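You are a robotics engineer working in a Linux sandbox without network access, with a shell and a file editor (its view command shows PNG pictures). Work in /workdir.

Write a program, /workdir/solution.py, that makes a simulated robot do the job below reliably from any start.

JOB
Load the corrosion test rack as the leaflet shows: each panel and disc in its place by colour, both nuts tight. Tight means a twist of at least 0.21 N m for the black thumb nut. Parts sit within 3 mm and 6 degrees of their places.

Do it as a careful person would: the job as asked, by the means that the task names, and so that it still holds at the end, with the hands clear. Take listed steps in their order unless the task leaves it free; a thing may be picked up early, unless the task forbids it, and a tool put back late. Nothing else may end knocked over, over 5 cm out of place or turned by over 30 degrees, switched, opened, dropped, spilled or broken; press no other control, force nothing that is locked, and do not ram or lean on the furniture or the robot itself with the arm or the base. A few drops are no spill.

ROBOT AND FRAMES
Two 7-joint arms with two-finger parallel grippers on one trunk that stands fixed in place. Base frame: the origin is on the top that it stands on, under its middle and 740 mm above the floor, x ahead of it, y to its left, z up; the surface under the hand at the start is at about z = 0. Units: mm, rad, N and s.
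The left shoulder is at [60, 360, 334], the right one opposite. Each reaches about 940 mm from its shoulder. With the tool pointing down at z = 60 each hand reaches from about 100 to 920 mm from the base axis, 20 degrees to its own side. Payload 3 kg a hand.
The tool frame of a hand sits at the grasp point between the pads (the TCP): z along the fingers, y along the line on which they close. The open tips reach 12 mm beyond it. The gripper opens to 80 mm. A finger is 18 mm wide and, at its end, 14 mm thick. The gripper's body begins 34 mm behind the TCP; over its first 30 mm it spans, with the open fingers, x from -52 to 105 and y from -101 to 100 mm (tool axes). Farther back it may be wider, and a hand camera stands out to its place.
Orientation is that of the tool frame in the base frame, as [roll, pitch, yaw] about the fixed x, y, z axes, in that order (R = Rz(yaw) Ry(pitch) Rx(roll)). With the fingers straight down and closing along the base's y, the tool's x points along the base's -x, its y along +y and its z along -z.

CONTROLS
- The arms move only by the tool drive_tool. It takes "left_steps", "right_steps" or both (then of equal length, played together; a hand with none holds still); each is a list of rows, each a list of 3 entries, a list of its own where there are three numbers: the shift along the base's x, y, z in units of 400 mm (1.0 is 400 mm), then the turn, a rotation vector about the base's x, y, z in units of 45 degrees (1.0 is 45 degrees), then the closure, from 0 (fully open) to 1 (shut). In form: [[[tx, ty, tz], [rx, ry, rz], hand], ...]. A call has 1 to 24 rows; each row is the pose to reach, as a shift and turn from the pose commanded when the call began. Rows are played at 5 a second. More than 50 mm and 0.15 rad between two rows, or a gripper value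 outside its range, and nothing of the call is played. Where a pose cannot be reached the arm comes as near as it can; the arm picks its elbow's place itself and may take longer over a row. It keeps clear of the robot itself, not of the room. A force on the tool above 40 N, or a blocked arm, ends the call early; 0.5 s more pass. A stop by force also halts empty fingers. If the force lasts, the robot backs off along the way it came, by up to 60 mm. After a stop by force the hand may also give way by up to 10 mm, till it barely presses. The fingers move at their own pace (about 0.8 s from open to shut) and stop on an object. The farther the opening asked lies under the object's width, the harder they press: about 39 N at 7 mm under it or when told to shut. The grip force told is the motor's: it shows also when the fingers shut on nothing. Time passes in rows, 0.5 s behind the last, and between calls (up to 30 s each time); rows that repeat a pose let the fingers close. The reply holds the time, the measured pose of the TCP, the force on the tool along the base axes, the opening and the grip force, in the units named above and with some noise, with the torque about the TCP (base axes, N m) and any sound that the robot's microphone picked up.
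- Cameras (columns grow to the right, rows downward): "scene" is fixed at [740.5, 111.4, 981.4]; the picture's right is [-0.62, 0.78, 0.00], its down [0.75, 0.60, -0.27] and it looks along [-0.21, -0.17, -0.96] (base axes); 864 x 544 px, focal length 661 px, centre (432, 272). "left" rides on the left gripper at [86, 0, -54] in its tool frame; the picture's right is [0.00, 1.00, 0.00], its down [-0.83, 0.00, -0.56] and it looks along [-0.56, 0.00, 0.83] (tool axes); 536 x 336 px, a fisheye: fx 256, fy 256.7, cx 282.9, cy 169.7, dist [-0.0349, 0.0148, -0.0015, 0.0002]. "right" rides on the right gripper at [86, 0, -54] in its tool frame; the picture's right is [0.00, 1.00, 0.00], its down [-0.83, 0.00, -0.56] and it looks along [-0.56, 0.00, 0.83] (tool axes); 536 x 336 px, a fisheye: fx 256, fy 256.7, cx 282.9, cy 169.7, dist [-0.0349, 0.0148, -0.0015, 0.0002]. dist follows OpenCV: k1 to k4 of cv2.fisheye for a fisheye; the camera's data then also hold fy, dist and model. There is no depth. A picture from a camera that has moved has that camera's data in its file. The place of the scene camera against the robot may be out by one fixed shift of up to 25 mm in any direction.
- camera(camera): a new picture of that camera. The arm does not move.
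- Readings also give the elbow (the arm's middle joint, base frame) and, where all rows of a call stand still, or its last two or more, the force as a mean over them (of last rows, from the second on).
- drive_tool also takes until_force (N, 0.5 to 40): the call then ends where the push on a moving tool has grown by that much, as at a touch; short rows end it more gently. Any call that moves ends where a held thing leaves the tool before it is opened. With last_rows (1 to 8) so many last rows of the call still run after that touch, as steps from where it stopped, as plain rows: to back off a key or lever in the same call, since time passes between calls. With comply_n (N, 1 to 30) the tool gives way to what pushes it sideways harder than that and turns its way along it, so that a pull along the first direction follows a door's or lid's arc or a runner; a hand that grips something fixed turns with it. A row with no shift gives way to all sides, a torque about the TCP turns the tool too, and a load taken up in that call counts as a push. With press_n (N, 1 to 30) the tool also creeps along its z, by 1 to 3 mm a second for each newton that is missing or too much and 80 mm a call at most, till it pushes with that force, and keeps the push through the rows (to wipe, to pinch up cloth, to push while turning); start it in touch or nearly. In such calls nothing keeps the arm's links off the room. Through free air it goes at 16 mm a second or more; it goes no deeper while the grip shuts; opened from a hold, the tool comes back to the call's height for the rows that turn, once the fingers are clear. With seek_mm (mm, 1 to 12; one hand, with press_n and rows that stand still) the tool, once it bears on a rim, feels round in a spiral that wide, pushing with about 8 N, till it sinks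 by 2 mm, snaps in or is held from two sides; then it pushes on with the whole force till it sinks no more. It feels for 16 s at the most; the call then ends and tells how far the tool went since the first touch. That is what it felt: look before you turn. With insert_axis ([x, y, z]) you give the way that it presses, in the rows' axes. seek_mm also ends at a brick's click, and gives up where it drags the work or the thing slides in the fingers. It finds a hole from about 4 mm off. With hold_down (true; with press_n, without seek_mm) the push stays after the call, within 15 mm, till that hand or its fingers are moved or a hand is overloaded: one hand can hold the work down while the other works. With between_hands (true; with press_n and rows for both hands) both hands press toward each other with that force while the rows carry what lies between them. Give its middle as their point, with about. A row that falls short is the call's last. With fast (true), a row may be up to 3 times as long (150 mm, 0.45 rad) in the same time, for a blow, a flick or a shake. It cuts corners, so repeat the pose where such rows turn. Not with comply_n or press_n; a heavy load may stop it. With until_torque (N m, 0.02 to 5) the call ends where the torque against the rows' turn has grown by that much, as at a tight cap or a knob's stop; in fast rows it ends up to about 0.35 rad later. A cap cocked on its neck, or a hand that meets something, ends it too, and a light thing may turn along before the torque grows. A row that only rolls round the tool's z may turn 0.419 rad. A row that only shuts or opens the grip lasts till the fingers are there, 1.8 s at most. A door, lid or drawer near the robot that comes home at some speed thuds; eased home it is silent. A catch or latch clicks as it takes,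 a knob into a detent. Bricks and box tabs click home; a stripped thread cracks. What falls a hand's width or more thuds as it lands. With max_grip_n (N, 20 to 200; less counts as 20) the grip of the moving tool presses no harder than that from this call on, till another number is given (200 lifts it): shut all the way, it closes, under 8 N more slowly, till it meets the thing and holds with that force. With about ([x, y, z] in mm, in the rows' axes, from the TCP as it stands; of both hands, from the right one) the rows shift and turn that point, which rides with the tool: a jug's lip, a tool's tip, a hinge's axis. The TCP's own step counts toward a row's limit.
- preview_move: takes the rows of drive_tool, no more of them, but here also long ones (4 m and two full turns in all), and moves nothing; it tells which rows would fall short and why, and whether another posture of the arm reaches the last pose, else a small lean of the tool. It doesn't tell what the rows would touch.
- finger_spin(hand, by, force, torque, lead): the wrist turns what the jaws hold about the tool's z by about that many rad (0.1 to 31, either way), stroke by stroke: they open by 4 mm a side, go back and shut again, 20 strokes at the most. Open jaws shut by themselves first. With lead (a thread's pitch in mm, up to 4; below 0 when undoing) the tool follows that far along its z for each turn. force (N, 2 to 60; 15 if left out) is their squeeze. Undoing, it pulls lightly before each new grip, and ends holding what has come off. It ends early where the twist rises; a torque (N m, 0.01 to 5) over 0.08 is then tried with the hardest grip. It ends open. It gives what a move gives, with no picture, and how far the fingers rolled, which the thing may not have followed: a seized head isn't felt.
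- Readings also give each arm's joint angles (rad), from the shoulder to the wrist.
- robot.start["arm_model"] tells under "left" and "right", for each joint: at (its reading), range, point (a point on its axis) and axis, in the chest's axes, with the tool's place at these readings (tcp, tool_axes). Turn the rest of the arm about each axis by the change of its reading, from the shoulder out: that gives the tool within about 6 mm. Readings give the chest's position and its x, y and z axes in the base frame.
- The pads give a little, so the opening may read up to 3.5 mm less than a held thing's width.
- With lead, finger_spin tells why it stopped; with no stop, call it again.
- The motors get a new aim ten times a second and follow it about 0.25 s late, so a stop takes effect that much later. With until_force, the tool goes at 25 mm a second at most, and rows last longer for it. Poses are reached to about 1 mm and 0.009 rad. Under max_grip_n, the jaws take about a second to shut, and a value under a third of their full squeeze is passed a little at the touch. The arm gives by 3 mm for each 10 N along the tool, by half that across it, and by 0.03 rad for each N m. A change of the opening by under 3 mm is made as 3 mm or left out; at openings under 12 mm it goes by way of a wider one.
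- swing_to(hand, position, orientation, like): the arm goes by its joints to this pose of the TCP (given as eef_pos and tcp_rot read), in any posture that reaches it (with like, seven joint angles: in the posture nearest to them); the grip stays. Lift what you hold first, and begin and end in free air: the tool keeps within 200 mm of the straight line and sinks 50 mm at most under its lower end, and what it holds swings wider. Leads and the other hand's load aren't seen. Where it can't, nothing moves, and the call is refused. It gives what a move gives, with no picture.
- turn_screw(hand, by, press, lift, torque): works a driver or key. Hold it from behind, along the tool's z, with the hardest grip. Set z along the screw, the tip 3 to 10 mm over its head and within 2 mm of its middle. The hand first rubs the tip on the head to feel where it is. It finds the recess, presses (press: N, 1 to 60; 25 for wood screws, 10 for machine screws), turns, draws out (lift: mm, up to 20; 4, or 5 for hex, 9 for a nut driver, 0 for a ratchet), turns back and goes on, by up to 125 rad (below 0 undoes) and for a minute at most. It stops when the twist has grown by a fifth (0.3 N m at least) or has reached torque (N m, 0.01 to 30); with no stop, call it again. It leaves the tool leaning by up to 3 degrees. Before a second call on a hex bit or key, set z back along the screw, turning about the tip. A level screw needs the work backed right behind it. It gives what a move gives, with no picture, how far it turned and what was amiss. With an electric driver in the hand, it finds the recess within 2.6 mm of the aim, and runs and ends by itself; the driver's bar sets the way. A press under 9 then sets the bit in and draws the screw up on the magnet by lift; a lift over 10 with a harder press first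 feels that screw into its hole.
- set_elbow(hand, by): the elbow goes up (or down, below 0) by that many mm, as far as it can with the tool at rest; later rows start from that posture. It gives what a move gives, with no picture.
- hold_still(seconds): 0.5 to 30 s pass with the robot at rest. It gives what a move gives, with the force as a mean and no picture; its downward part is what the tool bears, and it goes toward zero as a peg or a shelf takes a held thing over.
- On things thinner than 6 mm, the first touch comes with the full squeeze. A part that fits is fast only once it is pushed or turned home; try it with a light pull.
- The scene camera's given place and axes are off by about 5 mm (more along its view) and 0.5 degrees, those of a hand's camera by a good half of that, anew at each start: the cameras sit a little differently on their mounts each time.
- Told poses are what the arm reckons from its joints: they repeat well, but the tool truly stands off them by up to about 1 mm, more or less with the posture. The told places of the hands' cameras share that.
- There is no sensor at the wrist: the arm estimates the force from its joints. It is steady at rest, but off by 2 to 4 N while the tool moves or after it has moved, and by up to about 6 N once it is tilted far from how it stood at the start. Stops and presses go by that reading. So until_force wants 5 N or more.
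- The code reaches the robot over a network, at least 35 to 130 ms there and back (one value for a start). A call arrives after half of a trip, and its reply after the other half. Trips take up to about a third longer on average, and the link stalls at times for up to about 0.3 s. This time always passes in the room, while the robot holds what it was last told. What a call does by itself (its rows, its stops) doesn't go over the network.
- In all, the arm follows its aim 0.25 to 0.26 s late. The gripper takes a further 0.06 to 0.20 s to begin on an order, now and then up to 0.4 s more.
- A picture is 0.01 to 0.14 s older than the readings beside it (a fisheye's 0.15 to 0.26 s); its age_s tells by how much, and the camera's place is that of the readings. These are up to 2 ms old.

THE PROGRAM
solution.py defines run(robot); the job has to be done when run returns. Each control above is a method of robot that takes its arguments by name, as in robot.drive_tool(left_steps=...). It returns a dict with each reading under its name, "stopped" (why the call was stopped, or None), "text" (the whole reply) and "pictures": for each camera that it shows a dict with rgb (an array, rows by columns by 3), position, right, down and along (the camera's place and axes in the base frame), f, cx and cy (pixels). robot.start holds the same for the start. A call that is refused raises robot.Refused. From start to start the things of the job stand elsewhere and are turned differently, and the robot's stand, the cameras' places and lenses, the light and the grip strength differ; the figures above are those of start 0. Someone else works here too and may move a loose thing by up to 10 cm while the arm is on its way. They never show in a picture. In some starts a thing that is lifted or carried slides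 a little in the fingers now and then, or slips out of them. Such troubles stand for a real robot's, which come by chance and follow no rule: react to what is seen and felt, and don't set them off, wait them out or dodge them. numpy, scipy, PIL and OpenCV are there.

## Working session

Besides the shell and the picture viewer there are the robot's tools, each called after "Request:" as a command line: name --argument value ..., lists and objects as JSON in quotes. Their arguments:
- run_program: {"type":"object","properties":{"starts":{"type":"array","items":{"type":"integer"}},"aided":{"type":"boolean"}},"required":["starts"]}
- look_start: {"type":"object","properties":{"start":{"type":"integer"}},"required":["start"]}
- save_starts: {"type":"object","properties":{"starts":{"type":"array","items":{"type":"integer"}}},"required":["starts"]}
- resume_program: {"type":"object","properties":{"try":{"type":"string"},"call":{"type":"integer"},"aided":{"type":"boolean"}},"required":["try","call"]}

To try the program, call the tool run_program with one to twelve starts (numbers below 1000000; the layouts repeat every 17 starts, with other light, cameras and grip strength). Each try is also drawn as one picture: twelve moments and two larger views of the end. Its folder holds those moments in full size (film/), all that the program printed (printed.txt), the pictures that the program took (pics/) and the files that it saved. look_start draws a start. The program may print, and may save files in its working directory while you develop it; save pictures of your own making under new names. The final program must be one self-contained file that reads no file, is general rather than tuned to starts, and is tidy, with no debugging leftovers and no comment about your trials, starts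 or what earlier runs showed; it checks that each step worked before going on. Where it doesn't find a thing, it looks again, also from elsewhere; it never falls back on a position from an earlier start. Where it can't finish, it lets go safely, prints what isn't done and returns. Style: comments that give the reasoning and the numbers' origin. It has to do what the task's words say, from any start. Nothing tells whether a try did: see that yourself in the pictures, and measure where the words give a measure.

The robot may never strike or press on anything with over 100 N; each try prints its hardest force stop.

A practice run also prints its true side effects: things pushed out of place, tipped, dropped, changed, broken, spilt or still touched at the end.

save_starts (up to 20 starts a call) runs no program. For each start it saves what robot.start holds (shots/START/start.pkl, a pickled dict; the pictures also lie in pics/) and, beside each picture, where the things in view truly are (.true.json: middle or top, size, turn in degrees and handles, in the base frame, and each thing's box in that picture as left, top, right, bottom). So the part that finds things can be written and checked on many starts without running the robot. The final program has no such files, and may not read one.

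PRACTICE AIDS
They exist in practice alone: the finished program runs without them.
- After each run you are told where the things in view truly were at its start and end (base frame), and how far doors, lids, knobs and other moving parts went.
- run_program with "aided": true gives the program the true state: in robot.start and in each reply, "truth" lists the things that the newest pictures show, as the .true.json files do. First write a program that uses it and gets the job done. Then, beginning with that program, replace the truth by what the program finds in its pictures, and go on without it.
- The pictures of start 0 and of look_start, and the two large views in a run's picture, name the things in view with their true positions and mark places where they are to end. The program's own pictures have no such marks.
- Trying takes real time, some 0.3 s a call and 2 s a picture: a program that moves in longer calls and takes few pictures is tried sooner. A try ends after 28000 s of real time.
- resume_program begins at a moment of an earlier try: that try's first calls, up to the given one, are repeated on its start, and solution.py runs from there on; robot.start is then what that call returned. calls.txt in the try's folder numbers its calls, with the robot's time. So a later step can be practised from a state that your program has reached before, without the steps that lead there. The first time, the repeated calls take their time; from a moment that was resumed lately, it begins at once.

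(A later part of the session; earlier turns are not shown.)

```bash
cd /workdir && sed -n 420,743p src/h_job.py
```

```text
                break
        else:
            raise Hopeless(f"there is no place to put the {arm.held.name} down")
        self.travel(arm, path)
        arm.move(raised(pose, -2), pace=4, until_force=6)
        self.check_grip(arm)
        # A panel that topples lies on the lower finger, which has to be drawn out lengthwise.
        self.let_go(arm, -arm.pose[:3, 2] if rest.kind is PANEL else Z)
        part = self.inspect(rest)
        if part is None:
            raise Mishap(f"the {rest.name} didn't stay where it was put", rest.place)
        self.bench.add(part)

    def hand_over(self, giver):
        """Pass the held part to the other hand, which takes it as it is to be fitted; returns that arm."""
        taker = self.other(giver)
        for pose, grasp in itertools.islice(self.passings(giver, giver.held, Space(self.bench)), 12):
            path = self.route(giver, pose)
            if path:
                self.travel(giver, path)
                path = self.route(taker, grasp.pose @ shift(z=-70), grasp.pose)
                if path:
                    break
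        else:
            raise Mishap(f"the hands can't pass the {giver.held.name}")
        taker.opening = grasp.opening
        self.travel(taker, path)
        taken = not taker.move(grasp.pose, pace=8, until_force=TOUCH) and self.pinch(taker, grasp)
        if not taken:
            taker.move(path[-1])
            raise Mishap(f"the other hand missed the {giver.held.name}")
        self.let_go(giver, -giver.pose[:3, 2], 70)
        return taker

    # ---- fitting

    def sight(self, arm):
        """One picture for how the part lies in the fingers and where the rack is; tells whether that was seen."""
        view = self.look(arm)
        held = arm.held.at(arm.pose @ arm.held.pose)
        # Between flat pads it can slide along them and turn about the line on which they close.
        # A panel is edge-on and shows none of that.
        free = int(held.kind is not PANEL)
        slips = free * np.array([x * arm.pose[:3, 0] + z * arm.pose[:3, 2]
                                 for x in range(-6, 7) for z in np.arange(-4, sinkage(arm.held))])
        tries = [slide(held.at(arm.pose @ turn(Y, degrees) @ arm.held.pose), [view], slips)
                 for degrees in range(-24 * free, 24 * free + 1, 4)]
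        known = prior(arm.pose, (0.1 + 2 * free, 0.5, 0.1 + 2 * free), (1, 0.1 + 4 * free, 1))
        tries = [fit(start, [view], known) for start in (held, max(tries, key=score)[0])]
        stayed, slid = (agreement(part, [view]) for part in tries)
        held = tries[int(slid > stayed + 0.04)]
        arm.held = held.at(inv(arm.pose) @ held.pose)
        return self.track_rack([view], held)

    def insert(self, arm, seat):
        """Bring the held part over its seat, lower it in, and leave the hand there."""
        for attempt in range(4):
            for pose, over in self.seatings(arm, arm.held, arm.width, seat, Space(self.bench)):
                near = np.linalg.norm(twist_to(arm.aim, over) * [1, 1, 1, 60, 60, 60]) < 40 and not arm.wound
                path = [over] if near else self.route(arm, over)
                if path:
                    break
            else:
                raise Mishap(f"the hand can't bring the {seat.name}")
            self.travel(arm, path)
            if not self.sight(arm):
                self.locate_rack()
            elif self.lower(arm, seat, pose, attempt):
                return
        raise Mishap(f"the {seat.name} won't go in")

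    def lower(self, arm, seat, planned, attempt):
        """Feel the held part into its seat, and tell whether it went in; if not, the hand backs out."""
        goal = self.bench.rack.pose @ seat.part.pose
        axis, is_panel = goal[:3, 2], seat.part.kind is PANEL
        spin = min((turn(Z, degrees) for degrees in range(0, 360, 180 if is_panel else 1)),
                   key=lambda spin: np.linalg.norm(twist_to(planned, goal @ spin @ inv(arm.held.pose))[3:]))

        def at(entry):
            return goal @ entry @ spin @ inv(arm.held.pose)

        def short_of(entry):
            return (arm.pose - at(entry))[:3, 3] @ axis

        def sunk():
            return seat.way - short_of(np.eye(4))

        def feel(entry, pace, force=TOUCH):
            stopped = arm.move(at(entry), pace=pace, until_force=force)
            self.check_grip(arm)
            return stopped

        def seek(width):
            arm.drive([arm.aim] * 3, press_n=PUSH, seek_mm=width, insert_axis=(-axis).tolist())
            self.check_grip(arm)

        def gauge():
            """Find out how far a panel has slid in the fingers, by where its corner meets the top beside the slot."""
            self.follow(arm, at(shift(5) @ seat.entry(-sinkage(arm.held))), pace=10)
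            feel(shift(5) @ seat.entry(15), 2.5)
            arm.held = arm.held.at(arm.held.pose @ shift(z=-short_of(seat.entry(0))))
            self.follow(arm, at(shift(5) @ seat.entry(-5)), pace=10)

        def hop():
            """The slot is 1.1 mm wider than the panel is thick. Rubbing round for it would turn the
            panel between the pads, so the corner hops across till it goes down unhindered."""
            for aside in map(shift, (0, 0.8, -0.8, 1.6, -1.6, 2.4, -2.4)):
                self.follow(arm, at(aside @ seat.entry(-5)), pace=10)
                if not feel(aside @ seat.entry(7), 2.5) or short_of(seat.entry(4)) < 0:
                    # Along to the slot's end and a little beyond, upright against it, and back to the middle.
                    for inset, degrees in ((-2 - attempt, 14), (-2 - attempt, 0), (0, 0)):
                        feel(aside @ seat.entry(7, inset, degrees), 3, 2 * TOUCH)
                    feel(aside @ end, 4)
                    return

        height = Space(self.bench).lowest(at(np.eye(4)), axis, seat, arm.width + RELEASE)
        if height is None:
            return False
        end = shift(z=height or -1.5)
        if is_panel:
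            # Where less of it is left between the pads they give more, by up to a millimetre.
            if attempt or arm.gap < arm.width - 0.4:
                gauge()
            if not feel(seat.entry(-5), 5):
                hop()
        else:
            self.follow(arm, at(seat.entry(-3)), pace=10)
            feel(end, 5)
            if sunk() < seat.least:
                seek(4 + attempt)
            # A stud widens 21 mm under its tip. A disc tips off that step by itself, a spacer may stay on it.
            if seat.part.kind is SPACER and seat.least < sunk() < 25:
                seek(2)
        if sunk() < seat.least:
            self.follow(arm, shift(*((max(sunk(), 0) + 10) * axis)) @ arm.aim, pace=10)
            return False
        return True

    def tighten(self, arm, seat):
        """Run the nut down its stud, and twist it on until it is measured to be tight."""
        place, grip = apply(arm.pose, arm.held.place), NUT.grips[0]
        over = (grip.frame[2, 3] + grip.deepest) * Z
        down = np.r_[place[:2], seat.part.place[2]] + over
        arm.held = None
        arm.jaws(arm.width + RELEASE + 4)
        arm.move(tool(place + over, heading(-arm.aim[:3, 0])))
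        series = 0
        for _ in range(8):
            # It has five turns to go, of 1.5 mm each, and a call lasts for some three.
            arm.note(self.robot.finger_spin(hand=arm.side, by=31, lead=1.5, force=15, torque=AMPLY_TIGHT))
            arm.aim = arm.pose
            if arm.reply["stopped"] or arm.pose[2, 3] < down[2] - 2:
                # That stop goes by a reading which errs widely in motion, so it proves nothing.
                twist, series = self.wrench(arm, down), series + 1
                if twist > TIGHT:
                    return
                if series > 3:
                    break
        print(f"Not sure: the {seat.name} may not be tight.")

    def wrench(self, arm, place):
        """Twist the nut at place on with the hardest grip; returns the torque that it twice withstood.

        The pads slip on the 12 ribs, and bite twice as well at one of each 30 degrees as on average:
        0.33 N m with the weakest grip, 0.7 with the strongest. So the strokes step through two ribs.
        """
        twists = [0.0]
        for yaw in arm.bearing(place) + arm.mid_roll + np.arange(30, -30, -5):
            arm.move(tool(place, yaw))
            arm.jaws(0)
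            arm.drive([tool(place, yaw - degrees) for degrees in (2, 4, 6, 6)])
            # The reading is off by 0.1 N m or more after each move, but stays so while only the jaws open.
            loaded = arm.torque
            arm.jaws(arm.width + RELEASE + 4)
            arm.drive([arm.aim] * 2)
            twists = sorted([*twists, loaded - arm.torque])
            if twists[-2] > AMPLY_TIGHT:
                break
        return twists[-2]

    def standing(self, seat, views):
        """The seat's part as the views show it, there or stuck higher up; its likeness, and whether it is home."""
        self.track_rack(views, seat.part.at(self.bench.rack.pose @ seat.part.pose))
        part = seat.part.at(self.bench.rack.pose @ seat.settled.pose)
        others = [thing for thing in self.bench.things() if not np.allclose(thing.pose, part.pose)]
        tries = [slide(part, views, shifts, others)[0]
                 for shifts in (grid(1, 1), np.arange(0, seat.way + 5)[:, None] * part.axis)]
        tries = [fit(start, views, prior(np.eye(4), (1, 1, 1.5), (2, 2, 2)), others) for start in tries]
        low, high = (likeness(seen, views, others) for seen in tries)
        seen, like = (tries[1], high) if high > low + 0.1 else (tries[0], low)
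        # The task allows 3 mm and 6 degrees; the pictures err by a millimetre or so.
        return seen, like, (seen.place - part.place) @ part.axis < 3.5 and angle(seen.axis, part.axis) < 6

    def check_seat(self, arm, seat):
        """See that the part has stayed where it was let go, and has sunk all the way."""
        place = apply(self.bench.rack.pose, seat.part.place)
        views = [] if seat.part.kind is PANEL else [self.look(arm)]
        seen, like, home = self.standing(seat, views)
        if like < SEEN or not home:
            seen, like, home = self.standing(seat, views + self.views_round(place, 170))
        # It was felt to go in, so a poor likeness alone doesn't prove it gone.
        if like > LIKELY and home:
            return
        if seat.part.kind is NUT and like > LIKELY:
            raise Hopeless(f"the {seat.name} is tight before it is down")
        if like > SEEN:
            self.bench.add(seen)
        raise Mishap(f"the {seat.name} isn't home", place)

    # ---- the steps

    def recover(self, mishap, seat):
        """Empty the hands and find what went astray; tells whether it has fallen home by itself."""
        for arm in self.arms:
            if arm.held is not None:
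                self.set_down(arm)
        if mishap.place is not None and self.missing():
            place = apply(self.bench.rack.pose, seat.part.place)
            if seat is self.todo[0] and np.linalg.norm((place - mishap.place)[:2]) < 40:
                seen, like, home = self.standing(seat, self.views_round(place, 170))
                if like > SEEN:
                    if home and seat.part.kind is not NUT:
                        return True
                    self.bench.add(seen)
            if self.missing():
                self.search(mishap.place)
        return False

    def persist(self, step, seat):
        """Try a step again and again until it tells that it is done."""
        mishap = None
        for _ in range(12):
            try:
                if mishap and self.recover(mishap, seat):
                    return
                mishap = None
                if step(seat):
                    return
            except Mishap as new:
                print(f"Trying again: {new}.")
                mishap = new if new.place is not None or not mishap else mishap
        raise Hopeless(f"the {seat.name} failed time and again")

    def make_room(self, seat):
        """Move one part out of the way that the panels would shut in; tells whether none is left."""
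        bench = self.bench
        panels = [later.settled for later in self.todo if later.part.kind is PANEL]
        for part in bench.loose:
            if not part.held_up and bench.rack.distance(part.place, 130) < 130:
                bench.fitted = panels
                shut_in = not any(self.plans(part, self.seat_for(part)))
                bench.fitted = []
                picked = shut_in and self.pick(part, self.seat_for(part))
                if picked:
                    self.set_down(picked[0])
                    return False
        return True

    def fill(self, seat):
        """Fit a part in the seat, or only stand it up first; tells whether it is fitted."""
        picked = next(filter(None, (self.pick(part, seat) for part in self.choices(seat))), None)
        if not picked:
            if not self.shunned:
                raise Hopeless(f"no hand can take the {seat.part.name} where it lies")
            self.shunned = []
            raise Mishap(f"only ways to the {seat.part.name} are left on which a hand was stopped")
        arm, steepest = picked
        if steepest is not None:
            if seat.part.kind is not PANEL:
                self.set_down(arm, steepest)
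                return False
            arm = self.hand_over(arm)
        self.insert(arm, seat)
        if seat.part.kind is NUT:
            self.tighten(arm, seat)
        self.let_go(arm, (self.bench.rack.pose @ seat.part.pose)[:3, 2])
        self.check_seat(arm, seat)
        return True

    def review(self):
        """Put back on the list what later work has unseated; the nuts hold all that is on the studs."""
        views = self.views_round(self.bench.rack.place + 70 * Z, 250)
        for seat in list(self.done):
            if seat.part.kind in (PANEL, TUBE, FUNNEL):
                _, like, home = self.standing(seat, views)
                if like < LIKELY or like > SEEN and not home:
                    self.bench.fitted.remove(seat.settled)
                    self.done.remove(seat)
                    self.todo.append(seat)

    def work_off(self):
        while self.todo:
            self.persist(self.fill, self.todo[0])
            self.done.append(self.todo.pop(0))
            self.bench.fitted.append(self.done[-1].settled)

    def run(self):
        self.survey()
        self.persist(self.make_room, self.todo[0])
        self.work_off()
        self.review()
        self.work_off()

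    def leave(self):
        """Let go of what is still held, on the mat or else just over the nearest top, and take the hands away."""
        for arm in self.arms:
            if arm.held is not None:
                with suppress(Mishap, Hopeless):
                    self.set_down(arm)
            if arm.held is not None:
                arm.move(raised(arm.aim, -arm.aim[2, 3]), pace=5, until_force=TOUCH)
                self.let_go(arm, Z)
        for arm in self.arms:
            with suppress(Hopeless):
                self.park(arm)


def run(robot):
    job = Job(robot)
    try:
        job.run()
    except (Hopeless, Mishap, robot.Refused) as trouble:
        print(f"Stopped: {trouble}. Not done: {', '.join(seat.name for seat in job.todo) or 'the last look'}.")
    job.leave()
```

```bash
cd /workdir && cat src/f_arm.py; cat src/g_plan.py
```

```text
# ---------------------------------------------------------------- the arms

DOWN = np.diag([-1.0, 1, -1, 1])
FULL_GAP = 80.0
WRIST = (0, 0, -210)    # in the tool's frame
STRETCHED = 0.6         # the elbow's angle from which bending it less gains hardly any reach


def tool(place, yaw=0.0, lean=0.0):
    """A tool pose with the fingers down; a lean above 0 lifts the hand's camera."""
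    return shift(*place) @ turn(Z, yaw) @ turn(Y, lean) @ DOWN


def steps_between(A, B, mm, rad):
    twist = twist_to(A, B)
    n = 1 + int(0.999 * max(np.linalg.norm(twist[:3]) / mm, np.linalg.norm(twist[3:]) / rad))
    return [nudge(A, twist * k / n) for k in range(1, n + 1)]


class Arm:
    def __init__(self, robot, side):
        self.robot, self.side = robot, side
        self.note(robot.start)
        self.aim = self.pose
        self.opening = min(self.gap, FULL_GAP)
        self.mount, self.cast = np.eye(4), 0.0      # what the survey finds out about the hand's camera
        self.held = None    # the part between the fingers, in the tool's frame
        self.width = 0.0    # and the jaws' opening on it
        model = robot.start["arm_model"][side]
        chest = shift(*robot.start["chest position"])
        chest[:3, :3] = np.array(robot.start["chest axes"]).T
        self.zero, self.limits = np.array(model["at"]), np.array(model["range"])
        self.pivots, self.axes = apply(chest, model["point"]), unit(model["axis"]) @ chest[:3, :3].T
        self.tool_at_zero = self.pose
        self.shoulder = self.pivots[1]
        self.other_shoulder = self.shoulder * [1, -1, 1]
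        self.camera = inv(self.pose) @ View(robot.start["pictures"][side]).told
        # With the tool down, this yaw against the arm's own heading is the middle of the last joint's range.
        self.mid_roll = 0.0
        self.mid_roll = self.posture(self.pose)[6] + np.degrees(self.limits[6].mean() - self.zero[6]) * self.axes[6, 2]

    def note(self, reply):
        self.reply = reply
        self.pose = shift(*reply[self.side + "_eef_pos"])
        self.pose[:3, :3] = Rotation.from_euler("xyz", reply[self.side + "_tcp_rot"]).as_matrix()
        self.gap = reply[self.side + "_finger_gap"]
        self.joints = np.array(reply[self.side + "_joint angles"])
        self.elbow = np.array(reply[self.side + "_elbow"])
        self.torque = reply[self.side + "_torque"][2]

    @property
    def bulk(self):
        """Points on the hand and on what it holds, in the tool's frame."""
        return BULK if self.held is None else np.vstack([BULK, self.held.rim()])

    def lowest(self, pose):
        return apply(pose, self.bulk)[:, 2].min()

    # ---- reach

    def forward(self, joints):
        """The tool's pose and the Jacobian at these joint angles."""
        T, pivots, axes = np.eye(4), [], []
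        turns = Rotation.from_rotvec(self.axes * (joints - self.zero)[:, None]).as_matrix()
        for pivot, axis, R in zip(self.pivots, self.axes, turns):
            pivots.append(apply(T, pivot))
            axes.append(T[:3, :3] @ axis)
            link = shift(*(pivot - R @ pivot))
            link[:3, :3] = R
            T = T @ link
        T = T @ self.tool_at_zero
        return T, np.vstack([np.cross(axes, T[:3, 3] - np.array(pivots)).T, np.array(axes).T])

    def solve(self, pose):
        """The joint angles for a pose in the plain posture, with the elbow up; None out of reach."""
        joints, scale = self.zero.copy(), np.array([1, 1, 1, 300, 300, 300.0])
        here, there = self.posture(self.tool_at_zero), self.posture(pose)
        joints[6] += np.radians(there[6] - here[6]) * self.axes[6, 2]
        joints[0] += np.radians(self.bearing(there[:3]) - self.bearing(here[:3])) * self.axes[0, 2]
        for _ in range(25):
            T, J = self.forward(joints)
            miss, J = twist_to(T, pose) * scale, J * scale[:, None]
            if np.linalg.norm(miss) < 1.0:
                return joints
            back = J.T @ inv(J @ J.T + 100 * np.eye(6))
            elbow_up = -0.3 * joints * np.eye(7)[2]
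            step = back @ (miss - J @ elbow_up) + elbow_up
            joints = joints + step * min(1, 0.5 / np.abs(step).max())
            joints[3] = max(joints[3], STRETCHED)
        return None

    def room(self, pose):
        """How far (rad) the nearest joint is from its limit at a pose; the elbow also from being stretched."""
        # The robot keeps the wrist this far from its own shoulder, and from the other arm's upright part.
        wrist = apply(pose, WRIST)
        crowded = np.linalg.norm(wrist - self.shoulder) < 285 or np.linalg.norm((wrist - self.other_shoulder)[:2]) < 220
        joints = None if crowded else self.solve(pose)
        if joints is None:
            return -1.0
        return min((joints - self.limits[:, 0]).min(), (self.limits[:, 1] - joints).min(), joints[3] - STRETCHED)

    def bearing(self, place):
        return heading(place - self.shoulder)

    def posture(self, pose):
        """A pose as its place, its lean (a rotation vector) and its roll from the middle of the wrist's range."""
        lean = unit(np.cross(-Z, pose[:3, 2])) * np.radians(angle(-Z, pose[:3, 2]))
        yaw = heading(-Rotation.from_rotvec(-lean).apply(pose[:3, 0]))
        return np.r_[pose[:3, 3], lean, (yaw - self.bearing(pose[:3, 3]) - self.mid_roll + 180) % 360 - 180]

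    def course(self, goal, height):
        """Poses from here to goal that keep the hand and what it holds above height on the way.

        The roll goes the way that the wrist can, and the hand keeps 280 mm from the shoulder,
        about where the folded elbow meets its limit.
        """
        a, b = self.posture(self.aim), self.posture(goal)
        nearest = min(280, *(np.linalg.norm((p[:3] - self.shoulder)[:2]) for p in (a, b)))
        legs = int(np.ceil(np.abs((b - a) / [110, 110, 110, 0.35, 0.35, 0.35, 20]).max() + 1e-6))
        poses = []
        for p in np.linspace(a, b, legs + 1):
            out = p[:2] - self.shoulder[:2]
            p[:2] = self.shoulder[:2] + unit(out) * max(np.linalg.norm(out), nearest)
            pose = nudge(tool(p[:3], p[6] + self.mid_roll + self.bearing(p[:3])), np.r_[0, 0, 0, p[3:6]])
            poses.append(raised(pose, max(0, height - self.lowest(pose))))
        return poses + [goal]

    def reaches(self, poses):
        """Whether the robot itself finds that the hand can go through these poses."""
        reply = self.robot.preview_move(**{self.side + "_steps": self.rows(poses[-24:])})
        return "fall short" not in reply["text"]

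    # ---- motion

    def rows(self, poses):
        rows, last = [], np.zeros(3)
        for pose in poses:
            step, rotation = np.split(twist_to(self.aim, pose), 2)
            # Beyond half a turn the rotation vector has to go on growing instead of jumping round.
            last = min(rotation, rotation - 2 * np.pi * unit(rotation), key=lambda r: np.linalg.norm(r - last))
            rows.append([(step / 400).tolist(), (last / (np.pi / 4)).tolist(), float(1 - self.opening / FULL_GAP)])
        return rows

    def drive(self, poses, **options):
        """Play up to 24 poses as rows, and tell whether the hand was stopped short."""
        self.note(self.robot.drive_tool(**{self.side + "_steps": self.rows(poses)}, **options))
        stopped = bool(self.reply["stopped"]) or "out of reach" in self.reply["text"]
        # Rows count from the commanded pose, which isn't told. The measured one scatters
        # by 1 mm round it, so it corrects the reckoning only a little, unless that is lost.
        off = twist_to(poses[-1], self.pose)
        lost = stopped or np.linalg.norm(off[:3]) > 3 or np.linalg.norm(off[3:]) > 0.03
        self.aim = self.pose if lost else nudge(poses[-1], 0.3 * off)
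        return stopped

    def move(self, *poses, pace=40.0, **options):
        """Go straight through the poses, pace mm a row, and rest for a row; tells whether that was stopped."""
        rows = [row for A, B in zip([self.aim, *poses], poses) for row in steps_between(A, B, pace, 0.13)]
        if len(rows) < 24:
            return self.drive(rows + rows[-1:], **options)
        return self.drive(rows[:23], **options) or self.move(*rows[23:], pace=pace, **options)

    def jaws(self, opening, **options):
        self.opening = float(np.clip(opening, 0, FULL_GAP))
        return self.drive([self.aim], **options)

    def tuck(self):
        """Raise the elbow if it has swung out sideways, where it could meet the furniture."""
        sideways = unit(np.cross(Z, apply(self.pose, WRIST) - self.shoulder))
        if abs((self.elbow - self.shoulder) @ sideways) > 80:
            self.note(self.robot.set_elbow(hand=self.side, by=300))

    @property
    def wound(self):
        """Whether the arm has twisted itself, as it does where the tool comes into line with the forearm."""
        return abs(self.joints[4]) > 1.7 or abs(self.joints[2]) > 1.3

    def swing(self, pose):
        """Go to a pose by the joints and end in the plain posture, if the robot finds a way."""
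        plain = self.solve(pose)
        with suppress(self.robot.Refused):
            self.note(self.robot.swing_to(hand=self.side, position=pose[:3, 3].tolist(),
                                          orientation=Rotation.from_matrix(pose[:3, :3]).as_euler("xyz").tolist(),
                                          like=(self.zero if plain is None else plain).tolist()))
            self.aim = self.pose

    def look(self):
        """A picture of the hand's camera; the arm has by then crept on, as the camera's place tells."""
        view = View(self.robot.camera(camera=self.side)["pictures"][self.side], self.mount, self.cast)
        self.pose = view.told @ inv(self.camera)
        view.hand = [PALM.at(self.pose), make_fingers(self.gap).at(self.pose)]
        return view


# ---------------------------------------------------------------- choosing grasps
# The functions here list tool poses, the best first. What costs time to check is left to Space.

@dataclass(eq=False)
class Grasp:
    part: Part              # turned so that its frame's top is the end that is gripped
    pose: np.ndarray        # the tool's
    grip: Grip
    opening: float = 0.0    # of the jaws on the way in

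    @property
    def held(self):
        return self.part.at(inv(self.pose) @ self.part.pose)

    @property
    def spare(self):
        """By how much the tool may stay behind this pose, and still have enough of the part between the pads."""
        place = inv(self.pose) @ self.part.pose @ self.grip.frame
        return self.grip.shallowest + self.grip.by_the_top * abs(place[2, 2]) - place[2, 3]

    def above(self, height):
        """The tool on its way in or out, which is the steepest one along the pads."""
        closing = self.pose[:3, 1]
        return shift(*(height * unit(Z - closing[2] * closing))) @ self.pose


def lean_of(pose):
    return angle(pose[:3, 2], -Z)


def sinkage(held):
    """How far a held part may slide down and still be held: its top then lies 2 mm over the fingertips."""
    return 10 - held.rim()[:, 2].min()


def strain(arm, pose):
    """How awkward a pose is for an arm: a lean of 20 degrees counts like a roll of 90 from the middle."""
    return lean_of(pose) / 20 + (arm.posture(pose)[6] / 90) ** 2


def by_cost(options):
    return [option for option, _ in sorted(options, key=score)]


def grasps(arms, part):
    """(arm, grasp) for the ways to pinch a part from above, other things being equal with the first of the arms.

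    The hand meets the table beyond a lean of about 50 degrees.
    """
    options = []
    askews = np.arange(-90, 91, 7.5) if part.kind.reversible else np.arange(-180, 180, 7.5)
    # The line on which the jaws close may slope as much as the part leans out of its rest.
    steepest = 0.2 + np.sin(np.radians(min(abs(part.tilt - tilt) for tilt in (0, *part.kind.tilts))))
    for n, grip in enumerate(part.kind.grips):
        hands = [grip.frame @ turn(Y, askew) @ DOWN @ shift(z=-grip.deepest) for askew in askews]
        for turned, (askew, hand) in itertools.product(part.turns(), zip(askews, hands)):
            pose = turned.pose @ hand
            slope = abs(pose[2, 1])
            if pose[2, 2] < -np.cos(np.radians(53)) and (slope < steepest or part.kind is PANEL):
                options += [((arm, Grasp(turned, pose, grip)), strain(arm, pose) + abs(askew) / 12 + 15 * slope + 4 * n + 2 * k)
                            for k, arm in enumerate(arms)]
    return by_cost(options)


def placings(arm, held, pose, towards):
    """The tool poses that bring a held part to pose, best those in which the camera looks towards a point."""
    options = []
    for spin in held.spins():
        at = pose @ spin @ inv(held.pose)
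        if lean_of(at) < 66:
            away = angle(-at[:3, 0] * [1, 1, 0], (towards - at[:3, 3]) * [1, 1, 0])
            options.append((at, strain(arm, at) + away / 90))
    return by_cost(options)


def settings(arm, held, spot, steepest):
    """The tool poses that set a held part down over spot, each with the part as it then comes to rest.

    Only rests count that are tilted by less than steepest, the more upright the better.
    """
    kind, options = held.kind, []
    leans = [turn(Y, degrees) for degrees in range(-60, 61, 5)] + [turn(X, degrees) for degrees in (-42, 42)]
    for leaning, rest in itertools.product(leans, rests(kind, held.colour)):
        part = held.at(leaning @ DOWN @ held.pose)
        off = abs(part.tilt - rest.tilt)
        if kind is PANEL:
            off = min(angle(part.pose[:3, 0], Z), angle(part.pose[:3, 0], -Z))
        if rest.steady and rest.tilt < steepest and off <= max(4, kind.righting):
            for yaw in range(0, 360, 15):
                over = shift(*spot) @ turn(Z, yaw)
                pose = over @ shift(*-part.place[:2], -part.rim()[:, 2].min()) @ leaning @ DOWN
                lying = rest.at(over @ turn(Z, heading(part.axis)) @ rest.pose)
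                options.append(((pose, lying), strain(arm, pose) + off / 8 + rest.tilt / 10))
    return by_cost(options)


def meetings(giver, taker, held):
    """The ways to pass a held part on: the giver's pose, and the taker's grasp of it there.

    The hands point at each other and slope down alike, in front of the trunk and above the leaflet's top.
    """
    grip, options = held.kind.grips[0], []
    for turned in held.turns():
        take = turned.pose @ grip.frame @ DOWN @ shift(z=-grip.deepest)
        hands = [HAND.at(take), make_fingers(grip.width + 20).at(take)]
        own = np.vstack([HAND.skin(10), make_fingers(held.kind.grips[-1].width).skin(5)])
        if angle(Z, take[:3, 2]) > 125 or distance(hands, own).min() < 4:
            continue
        ahead, up = unit(Z - take[:3, 2]), -unit(Z + take[:3, 2])
        between = shift(*held.place)
        between[:3, :3] = np.c_[ahead, np.cross(up, ahead), up]
        for x, y, yaw in itertools.product((480, 400, 560), (0, -100, 100), (0, -25, 25)):
            give = shift(x, y, 280) @ turn(Z, heading(taker.shoulder - giver.shoulder) + yaw) @ inv(between)
            grasp = Grasp(turned.at(give @ turned.pose), give @ take, grip, grip.width + 20)
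            options.append(((give, grasp), strain(giver, give) + strain(taker, grasp.pose) + np.hypot(x - 480, y) / 200))
    return by_cost(options)


class Space:
    """What a hand has to keep clear of: the large things as they are, the small ones as points on their skins."""

    def __init__(self, bench, but=None):
        plate, *fittings = bench.rack.solids
        # The sides of the mat and the plate are known to 3 mm only, their tops much better.
        tops = [Thing("top", [Block(2 * solid.half + [6, 6, 0], solid.at)], thing.pose)
                for thing, solid in ((bench.mat, bench.mat.solids[0]), (bench.rack, plate))]
        self.large = [bench.table, bench.fences, *bench.walls, *tops]
        small = [Thing("fittings", fittings, bench.rack.pose), *bench.holders, *bench.parts()]
        self.points = np.vstack([thing.skin(4) for thing in small if thing is not but])
        self.body = HAND.skin(40)

    def fingers_clear(self, pose, opening, margin):
        """The fingers may come as near as 0.7 mm to a top, since that is felt and does no harm."""
        fingers = make_fingers(opening).at(pose)
        return distance(self.large, fingers.skin(10)).min() > 0.7 and fingers.distance(self.points, 8).min() > margin

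    def body_clear(self, pose, margin):
        return (distance(self.large, apply(pose, self.body)).min() > margin
                and HAND.at(pose).distance(self.points, margin + 1).min() > margin)

    def admit(self, grasp, margin, deep):
        """The grasp as deep and with as wide an opening as there is room for; or None."""
        grip = grasp.grip
        spare = grip.shallowest - grip.deepest if deep else grasp.spare
        if self.body_clear(grasp.pose, 3 + 2 * margin) and HAND.distance(grasp.held.rim()).min() > 3:
            for back, play in itertools.product(np.arange(0, spare + 0.1, 0.75), (14, 8)):
                pose = grasp.pose @ shift(z=-back)
                if self.fingers_clear(pose, grip.width + play, margin):
                    return Grasp(grasp.part, pose, grip, grip.width + play)
        return None

    def lowest(self, pose, axis, seat, opening):
        """How far up the axis from pose the hand has to stop on its way to a seat; None if that is too early."""
        for height in np.arange(0, seat.way - seat.least + 0.1, 2.0):
            at = shift(*(height * axis)) @ pose
            if self.body_clear(at, 4) and self.fingers_clear(at, opening, 0.5):
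                return height
        return None


def free_spots(bench, near, but=None):
    """Places on the mat with the most room round them, the nearer the better."""
    P = bench.table_top(20, (-100, -320), (120, 320)).reshape(-1, 3) + MAT_TOP * Z
    things = [thing for thing in [bench.rack, *bench.holders, *bench.parts(), *bench.walls] if thing is not but]
    room = distance(things, P + 12 * Z, within=90)
    spots = []
    for spot in P[np.argsort(np.linalg.norm(P - near, axis=1) / 10 - room + 1e3 * (room < 35))]:
        if all(np.linalg.norm(spot - other) > 60 for other in spots):
            spots.append(spot)
    return spots[:4]
```

```bash
cd /workdir && cat dev/log.py dev/hooks.py dev/resume.py exp/e33.py; ls runs | tail -20
```

```text
import pickle, time, os
_LOG = open('log.txt', 'w', buffering=1) if os.path.basename(os.getcwd()) != 'workdir' else None
def log(*a):
    _LOG.write(" ".join(map(str, a)) + "\n") if _LOG else None
class Spy:
    def __init__(s, robot):
        s._r = robot; s.start = robot.start; s.Refused = robot.Refused; s.n = 0; s.gaps = {}; s.truth = robot.start.get('truth'); s.t = 0
    def __getattr__(s, name):
        f = getattr(s._r, name)
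        def call(**kw):
            s.n += 1
            try: r = f(**kw)
            except s.Refused as e:
                log(f'#{s.n} {name} REFUSED', e); raise
            if r.get('truth'): s.truth = r['truth']
            s.t = r.get('t', s.t)
            if name == 'camera':
                p = dict(r['pictures'][kw['camera']]); p['truth'] = r.get('truth'); p['gap'] = getattr(s, 'gaps', {}).get(kw['camera']); p['side'] = kw['camera']
                p['jpg'] = cv2.imencode('.png', p.pop('rgb'))[1]
                pickle.dump(p, open(f'p{s.n:03d}.pkl', 'wb')); log(f'#{s.n} camera {kw["camera"]}')
                return r
            if 'left_finger_gap' in r: s.gaps = {k: r[k + '_finger_gap'] for k in ('left', 'right')}
            h = kw.get('hand') or ('left' if 'left_steps' in kw else 'right')
            o = ' '.join(f'{k}={np.round(v, 2).tolist() if not isinstance(v, (str, bool)) else v}' for k, v in kw.items() if not k.endswith('_steps') and k != 'hand')
            if h + '_eef_pos' in r:
                extra = {k: v for k, v in r.items() if (not k.startswith(('left', 'right', 'chest', 'stop')) and k not in ('t', 'text', 'pictures', 'truth', 'stopped'))}
                why = (r["stopped"] or "").split("; the commanded")[0].replace('the force on the tool changed by as much as was asked', 'TOUCH').replace(f' ({h} hand)', '')
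                log(f'#{s.n} t{r["t"]:.0f} {name[:5]} {h[0]} n{len(kw.get(h + "_steps", []))} {o} p{r[h + "_eef_pos"]} F{r[h + "_contact_force"]} T{r[h + "_torque"][2]} q{[round(x, 1) for x in r[h + "_joint angles"]]} gap{r[h + "_finger_gap"]}/{r[h + "_gripper_force"]:.0f} {why} {extra or ""}')
            elif 'fall short' in r['text']: log(f'#{s.n} {name} {r["text"][:160]}')
            return r
        return call
def fmt(T):
    return f'[{T[0,3]:.1f} {T[1,3]:.1f} {T[2,3]:.1f}] z[{T[0,2]:.2f} {T[1,2]:.2f} {T[2,2]:.2f}] h{heading(T[:3,0]):.1f}'
def ftw(t): return f'{t[:3].round(2)} {np.degrees(t[3:]).round(2)}'


import traceback
def _wrap(owner, name, after):
    f = getattr(owner, name) if not isinstance(owner, dict) else owner[name]
    def g(*a, **k):
        t = time.process_time()
        try: r = f(*a, **k)
        except (Mishap, Hopeless) as e:
            log(f'>> {name} raised {e}'); raise
        try: after(r, time.process_time() - t, *a, **k)
        except Exception: log(traceback.format_exc())
        return r
    if isinstance(owner, dict): owner[name] = g
    else: setattr(owner, name, g)
def _p(p): return None if p is None else f'{p.name} {fmt(p.pose)}' + (' H' if getattr(p, 'held_up', 0) else '')
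def _th(job, arm):
    T = [t for t in (job.robot.truth or []) if arm.held.kind.name in t['name']]
    c = apply(arm.pose, arm.held.place)
    if not T: return ''
    t = min(T, key=lambda t: np.linalg.norm(np.array(t['centre']) - c))
    return f"TRUE held {apply(inv(arm.pose), t['centre']).round(1)} tilt {t.get('tilt')}" if np.linalg.norm(np.array(t['centre']) - c) < 20 else ''
_G = globals(); _last = {}
def _keep(key):
    def f(r, *a, **k): _last.setdefault(key, []).append(r); del _last[key][:-4]
    return f
_wrap(_G, 'likeness', _keep('like')); _wrap(_G, 'agreement', _keep('agree'))
_L = lambda k, n: ' '.join(f'{x:.2f}' for x in _last.get(k, [])[-n:])
_wrap(_G, 'find_parts', lambda r, t, kind, colour, *a, **k: log(f'>> find {colour} {kind.name} {t:.0f}s', '; '.join(f'{l:.2f} {p.place.round().astype(int).tolist()} t{p.tilt:.0f}' + 'H' * p.held_up for p, l in r if l > 0.3 or p is r[0][0])))
_wrap(_G, 'find_flat', lambda r, t, *a, **k: log(f'>> flat {t:.0f}s', _p(r[0]), round(r[1], 2)))
_wrap(_G, 'calibrate', lambda r, t, *a, **k: log('>> mount', ftw(twist_to(np.eye(4), r[0])), _p(r[1])))
_wrap(Job, 'inspect', lambda r, t, job, part, *a: log('>> inspect', _p(part), '->', _p(r)))
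_wrap(Job, 'pick', lambda r, t, job, part, seat: log(f'>> NO PLAN {t:.0f}s', _p(part)) if r is None else log(f'>> PICKED {t:.0f}s', _p(part), r[0].side, 'stage', r[1], 'held', fmt(r[0].held.pose)))
_wrap(Job, 'sight', lambda r, t, job, arm: log('>> sight', fmt(arm.held.pose), 'agree', _L('agree', 3), r, _p(job.bench.rack), _th(job, arm)))
_wrap(Job, 'standing', lambda r, t, job, seat, views: views and log('>> SEATED', seat.name, len(views), ftw(twist_to(job.bench.rack.pose @ seat.settled.pose, r[0].pose)), _L('like', 2), r[2]))
_wrap(Job, 'recognise', lambda r, t, job, part, views, listed: log('>> recognise', _p(part), '->', fmt(r.pose), _L('like', 1)))
_wrap(Job, 'lower', lambda r, t, job, arm, seat, *a: log('>> LOWER', seat.name, r))
_wrap(Job, 'hand_over', lambda r, t, job, arm: log('>> HANDED', r.side, fmt(r.held.pose)))
_wrap(Job, 'wrench', lambda r, t, job, arm, *a: log('>> twist', round(r, 2)))
_wrap(_G, 'lean', lambda r, t, *a: log(f'>> lean {t:.0f}s', _p(r[0]), round(r[1], 2)))
_wrap(_G, 'gaping', lambda r, t, *a: log('>> gaping', round(r, 2), _L('agree', 2)))
_wrap(Job, 'set_down', lambda r, t, job, arm, *s: log('>> SET DOWN', _p(job.bench.loose[0])))
_look = Job.look
def _look2(job, arm):
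    v = _look(job, arm); b = job.bench
    pickle.dump(dict(mount=arm.mount, cast=arm.cast, holders=[(h.name, h.pose) for h in b.holders], tool=arm.pose, gap=arm.gap, mat=b.mat.pose, rack=b.rack.pose, held=None if arm.held is None else (arm.held.kind.name, arm.held.colour, arm.held.pose),
                     loose=[(p.kind.name, p.colour, p.pose, p.held_up) for p in b.loose], fitted=[(p.kind.name, p.colour, p.pose) for p in b.fitted]), open(f's{job.robot.n:03d}.pkl', 'wb'))
    return v
Job.look = _look2
_print = print
def print(*a):
    log('>> PRINT', *a); _print(*a)
_run = run
def run(robot):
    try: _run(Spy(robot))
    except Exception:
        log(traceback.format_exc()); _print(traceback.format_exc()[-700:])


def restore(robot, run_name, n, hold=True):
    """a Job in the state that the picture call n (or the last before it) of an earlier run had"""
    import glob
    d = f'/workdir/runs/{run_name}'
    N = sorted(int(f.split('/s')[-1][:-4]) for f in glob.glob(d + '/s*.pkl'))
    KINDS = {k.name: k for k in (PANEL, DISC, SPACER, NUT, TUBE, FUNNEL, CUP)}
    job = Job.__new__(Job); job.robot = robot
    pics = robot.start.get('pictures') or {}
    for side in PARKS:
        if side not in pics: pics[side] = robot.camera(camera=side)['pictures'][side]
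    robot.start['pictures'] = pics
    job.arms = [Arm(robot, side) for side in PARKS]
    import os, types
    first = types.SimpleNamespace(start=pickle.load(open('/workdir/shots/0/start.pkl', 'rb')))
    for a in job.arms:
        b = Arm(first, a.side)
        for key in ('zero', 'pivots', 'axes', 'tool_at_zero', 'mid_roll', 'shoulder', 'other_shoulder'): setattr(a, key, getattr(b, key))
    for k in N:
        if k > n: break
        s = pickle.load(open(f'{d}/s{k:03d}.pkl', 'rb')); side = pickle.load(open(f'{d}/p{k:03d}.pkl', 'rb'))['side']
        arm = job.arms[side == 'left']; arm.mount, arm.cast = s['mount'], s['cast']
    b = job.bench = Bench(make_mat().at(s['mat']), [a.shoulder for a in job.arms]); b.rack = b.rack.at(s['rack'])
    b.loose = [Part(KINDS[k], c, T, h) for k, c, T, h in s['loose']]
    for name, T in s['holders']:
        if name == 'holder': b.holders.append(Thing('holder', [(PANEL if T[2, 3] > 30 else DISC).holder], T))
        else: b.holders.append(Part(CUP, 'white', T))
    job.todo = list(leaflet_steps()); k = len(s['fitted']); job.done, job.todo = job.todo[:k], job.todo[k:]; b.fitted = [x.settled for x in job.done]
    job.parked, job.shunned, job.denied, job.confirmed = set(), [], [], None
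    if s['held'] and hold:
        arm.held = Part(KINDS[s['held'][0]], s['held'][1], s['held'][2]); arm.width = arm.gap; arm.opening = 0.0
    return job
def advance(job):
    job.done.append(job.todo.pop(0)); job.bench.fitted.append(job.done[-1].settled)
def run(robot):
    try: experiment(Spy(robot))
    except Exception:
        log(traceback.format_exc()); _print(traceback.format_exc()[-700:])
def experiment(robot):
    t = robot.start['t']; steps = list(leaflet_steps()); log('>> t', t)
    def order(job, fitted, first):
        job.done = [steps[i] for i in fitted]; job.bench.fitted = [s.settled for s in job.done]
        job.todo = [steps[first]] + [s for s in steps if s not in job.done and s is not steps[first]]
        return steps[first]
    if abs(t - 468) < 2:
        job = restore(robot, '027_start206', 205); R = job.arms[0]; R.width = 3.1; seat = order(job, [1], 2)
        job.insert(R, seat); job.let_go(R, (job.bench.rack.pose @ seat.part.pose)[:3, 2]); job.check_seat(R, seat)
    elif abs(t - 229) < 2:
        job = restore(robot, '027_start210', 93); seat = order(job, [], 0)
        job.search(np.array([385, 168, 200.])); job.persist(job.fill, seat)
    elif abs(t - 500) < 2:
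        job = restore(robot, '027_start209', 241, hold=False); job.park(job.arms[0])
    else:
        job = restore(robot, '027_start204', 482); seat = order(job, [1, 2, 4, 5, 18], 19)
        have = Counter((p.kind, p.colour) for p in job.bench.loose); job.todo = [seat]
        job.search(np.array([520, 190, 200.])); job.persist(job.fill, seat)
    job.leave()
028_start209
029_start209
030_start209
031_start210
032_start206
033_start209
034_start204
035_start204
036_start102
036_start103
036_start104
036_start105
036_start107
036_start113
036_start115
036_start116
036_start117
036_start123
036_start125
036_start127
```

```bash
cd /workdir && grep -n -A14 -E '^ ?45[6-9] ' runs/036_start104/log.txt | cut -c1-330 | head -60; echo ......; grep -n -A12 -E '^ ?62[0-1] ' runs/036_start113/log.txt | cut -c1-330 | head -40
```

```text
......
```

```bash
cd /workdir && grep -A22 -E '^#45[5] ' runs/036_start104/log.txt | cut -c1-330 | head -60; echo ......; grep -A16 -E '^#618 ' runs/036_start113/log.txt | cut -c1-330 | head -40
```

```text
#455 t798 drive l n2  p[484.8, -60.5, 138.4] F[-0.8, -0.8, 0.0] T0.04 q[0.6, 0.4, 0.2, 2.0, -0.1, 0.7, -1.5] gap26.6/43  
#456 t800 drive l n7 until_force=9 p[483.8, -60.7, 124.6] F[0.1, -1.0, 1.3] T0.03 q[0.6, 0.5, 0.2, 2.0, -0.1, 0.7, -1.5] gap26.6/42 stopped in row 5: TOUCH 
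>> LOWER black nut on stud 1 True
#457 t801 drive l n1  p[485.3, -59.9, 124.2] F[-1.1, -0.3, 1.2] T0.0 q[0.6, 0.5, 0.2, 2.0, -0.1, 0.7, -1.5] gap38.5/0  
#458 t802 drive l n2  p[485.0, -60.2, 126.4] F[-2.3, 0.0, -0.3] T-0.06 q[0.6, 0.4, 0.2, 2.0, -0.1, 0.7, -1.5] gap38.5/0  
#459 t867 finge l n0 by=31 lead=1.5 force=15 torque=0.33 p[484.2, -59.3, 121.8] F[-0.6, -0.1, 0.3] T0.07 q[-0.0, 0.7, 0.9, 2.0, -0.7, 0.8, -3.4] gap41.8/0  {'fingers rolled': 17.977, 'strokes': 7}
#460 t930 finge l n0 by=31 lead=1.5 force=15 torque=0.33 p[483.7, -60.7, 119.0] F[-1.9, -0.5, 0.3] T-0.04 q[-0.1, 0.7, 0.9, 2.0, -0.8, 0.8, -3.4] gap41.8/0  {'fingers rolled': 15.708, 'strokes': 6}
#461 t979 finge l n0 by=31 lead=1.5 force=15 torque=0.33 p[483.8, -61.1, 119.0] F[-0.2, -1.4, 0.1] T0.08 q[-0.0, 0.7, 0.9, 2.0, -0.7, 0.8, -3.0] gap41.6/0 the twist at the wrist rose to the torque asked for {'fingers rolled': 6.65, 'strokes': 6}
#462 t981 drive l n23  p[484.9, -59.8, 118.8] F[-2.0, -1.4, 0.6] T-0.07 q[-0.4, 1.4, 1.5, 1.9, -1.5, 1.4, -3.6] gap38.5/0  
#463 t982 drive l n1  p[483.8, -60.8, 118.7] F[-3.7, 1.6, 2.4] T-0.07 q[-0.4, 1.4, 1.5, 1.9, -1.5, 1.4, -3.6] gap26.8/44  
#464 drive_tool REFUSED row 1 steps farther than a row can; nothing moved
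>> PRINT Stopped: row 1 steps farther than a row can; nothing moved. Not done: black nut on stud 1, black nut on stud 2, tube in the socket, funnel on the tube.
#466 t984 drive l n5  p[484.1, -59.8, 223.9] F[-0.6, 0.2, 0.2] T0.22 q[-0.4, 1.5, 1.8, 1.9, -1.5, 1.7, -3.6] gap0.0/34 stopped in row 5: the held thing left the tool {'heard': 'thud'}
#468 t985 drive l n3  p[454.4, -59.7, 224.6] F[0.9, -0.9, 0.6] T-0.04 q[-0.4, 1.4, 1.7, 2.0, -1.4, 1.6, -3.6] gap0.0/34  
#469 t990 swing l n0 position=[447.32, 43.67, 380.0] orientation=[3.14, 0.0, 1.7] like=[0.51, -0.18, 0.16, 2.14, 0.03, 1.17, -0.78] p[447.2, 43.1, 380.1] F[-1.1, -1.6, -0.4] T-0.17 q[0.5, -0.2, 0.2, 2.1, 0.0, 1.2, -0.8] gap0.0/33  
#470 t994 drive l n21  p[379.8, 600.9, 329.9] F[-0.9, -1.7, 0.8] T-0.04 q[-0.2, -0.5, -0.4, 2.5, -0.2, 1.1, -0.5] gap0.0/33  
......
#618 t1404 drive r n2  p[499.8, -2.8, 138.7] F[0.3, 0.1, -1.1] T0.25 q[0.6, 0.3, 0.1, 2.2, -0.0, 0.6, -1.6] gap26.7/29  
#619 t1405 drive r n7 until_force=9 p[499.2, -2.3, 123.8] F[1.2, -0.7, 0.8] T0.36 q[0.6, 0.4, 0.1, 2.2, -0.1, 0.6, -1.6] gap26.7/28 stopped in row 5: TOUCH 
>> LOWER black nut on stud 2 True
#620 t1406 drive r n1  p[499.2, -2.4, 123.7] F[1.3, -0.9, 0.0] T0.34 q[0.6, 0.4, 0.1, 2.2, -0.1, 0.6, -1.6] gap38.7/0  
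#621 t1407 drive r n2  p[501.0, -3.6, 124.9] F[0.4, -0.5, 0.3] T0.37 q[0.6, 0.4, 0.1, 2.2, -0.0, 0.6, -1.7] gap38.7/0  
#622 t1472 finge r n0 by=31 lead=1.5 force=15 torque=0.33 p[500.0, -2.7, 120.2] F[0.4, -0.5, 0.6] T0.14 q[1.3, 0.5, -0.6, 2.1, 0.4, 0.6, 2.1] gap41.7/0  {'fingers rolled': 19.722, 'strokes': 7}
#623 t1534 finge r n0 by=31 lead=1.5 force=15 torque=0.33 p[500.0, -2.8, 116.3] F[0.5, 0.2, -0.2] T-0.15 q[1.3, 0.5, -0.6, 2.1, 0.4, 0.7, 2.1] gap41.7/0  {'fingers rolled': 15.708, 'strokes': 6}
#624 t1574 finge r n0 by=31 lead=1.5 force=15 torque=0.33 p[500.0, -2.3, 116.5] F[0.0, 1.2, -0.4] T0.04 q[1.5, 0.6, -0.8, 2.1, 0.6, 0.7, 1.9] gap41.7/0 the twist at the wrist rose to the torque asked for {'fingers rolled': 3.962, 'strokes': 5}
#625 t1576 drive r n22  p[499.8, -2.1, 116.7] F[2.3, 0.5, -0.7] T0.04 q[1.9, 1.2, -1.4, 2.1, 1.3, 1.2, 2.1] gap38.7/0  
#626 t1577 drive r n1  p[500.3, -2.3, 116.7] F[5.4, 0.5, -0.8] T-0.12 q[1.9, 1.2, -1.4, 2.1, 1.3, 1.2, 2.1] gap26.7/29  
#627 drive_tool REFUSED row 1 steps farther than a row can; nothing moved
>> PRINT Stopped: row 1 steps farther than a row can; nothing moved. Not done: black nut on stud 2, tube in the socket, funnel on the tube.
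#628 preview_move right hand would fall short: row 2 (row 2: the arm would meet the robot's body; short by 103.0 mm and 0.0 rad; another posture of the arm reaches the last pose)
#629 preview_move right hand would fall short: row 1, 2 (row 1: the arm would meet the robot's body; short by 40.0 mm and 0.0 rad; another posture of the arm reaches the last pos
#630 preview_move right hand would fall short: row 1, 2 (row 1: the arm would meet the robot's body; short by 67.0 mm and 0.0 rad; another posture of the arm reaches the last pos
#631 preview_move right hand would fall short: row 1, 2 (row 1: the arm would meet the robot's body; short by 82.0 mm and 0.0 rad; another posture of the arm reaches the last pos
#632 t1578 drive r n23  p[500.3, -2.3, 116.7] F[5.7, 1.2, -8.1] T-0.06 q[1.9, 1.2, -1.4, 2.1, 1.3, 1.2, 2.1] gap26.7/29  
```

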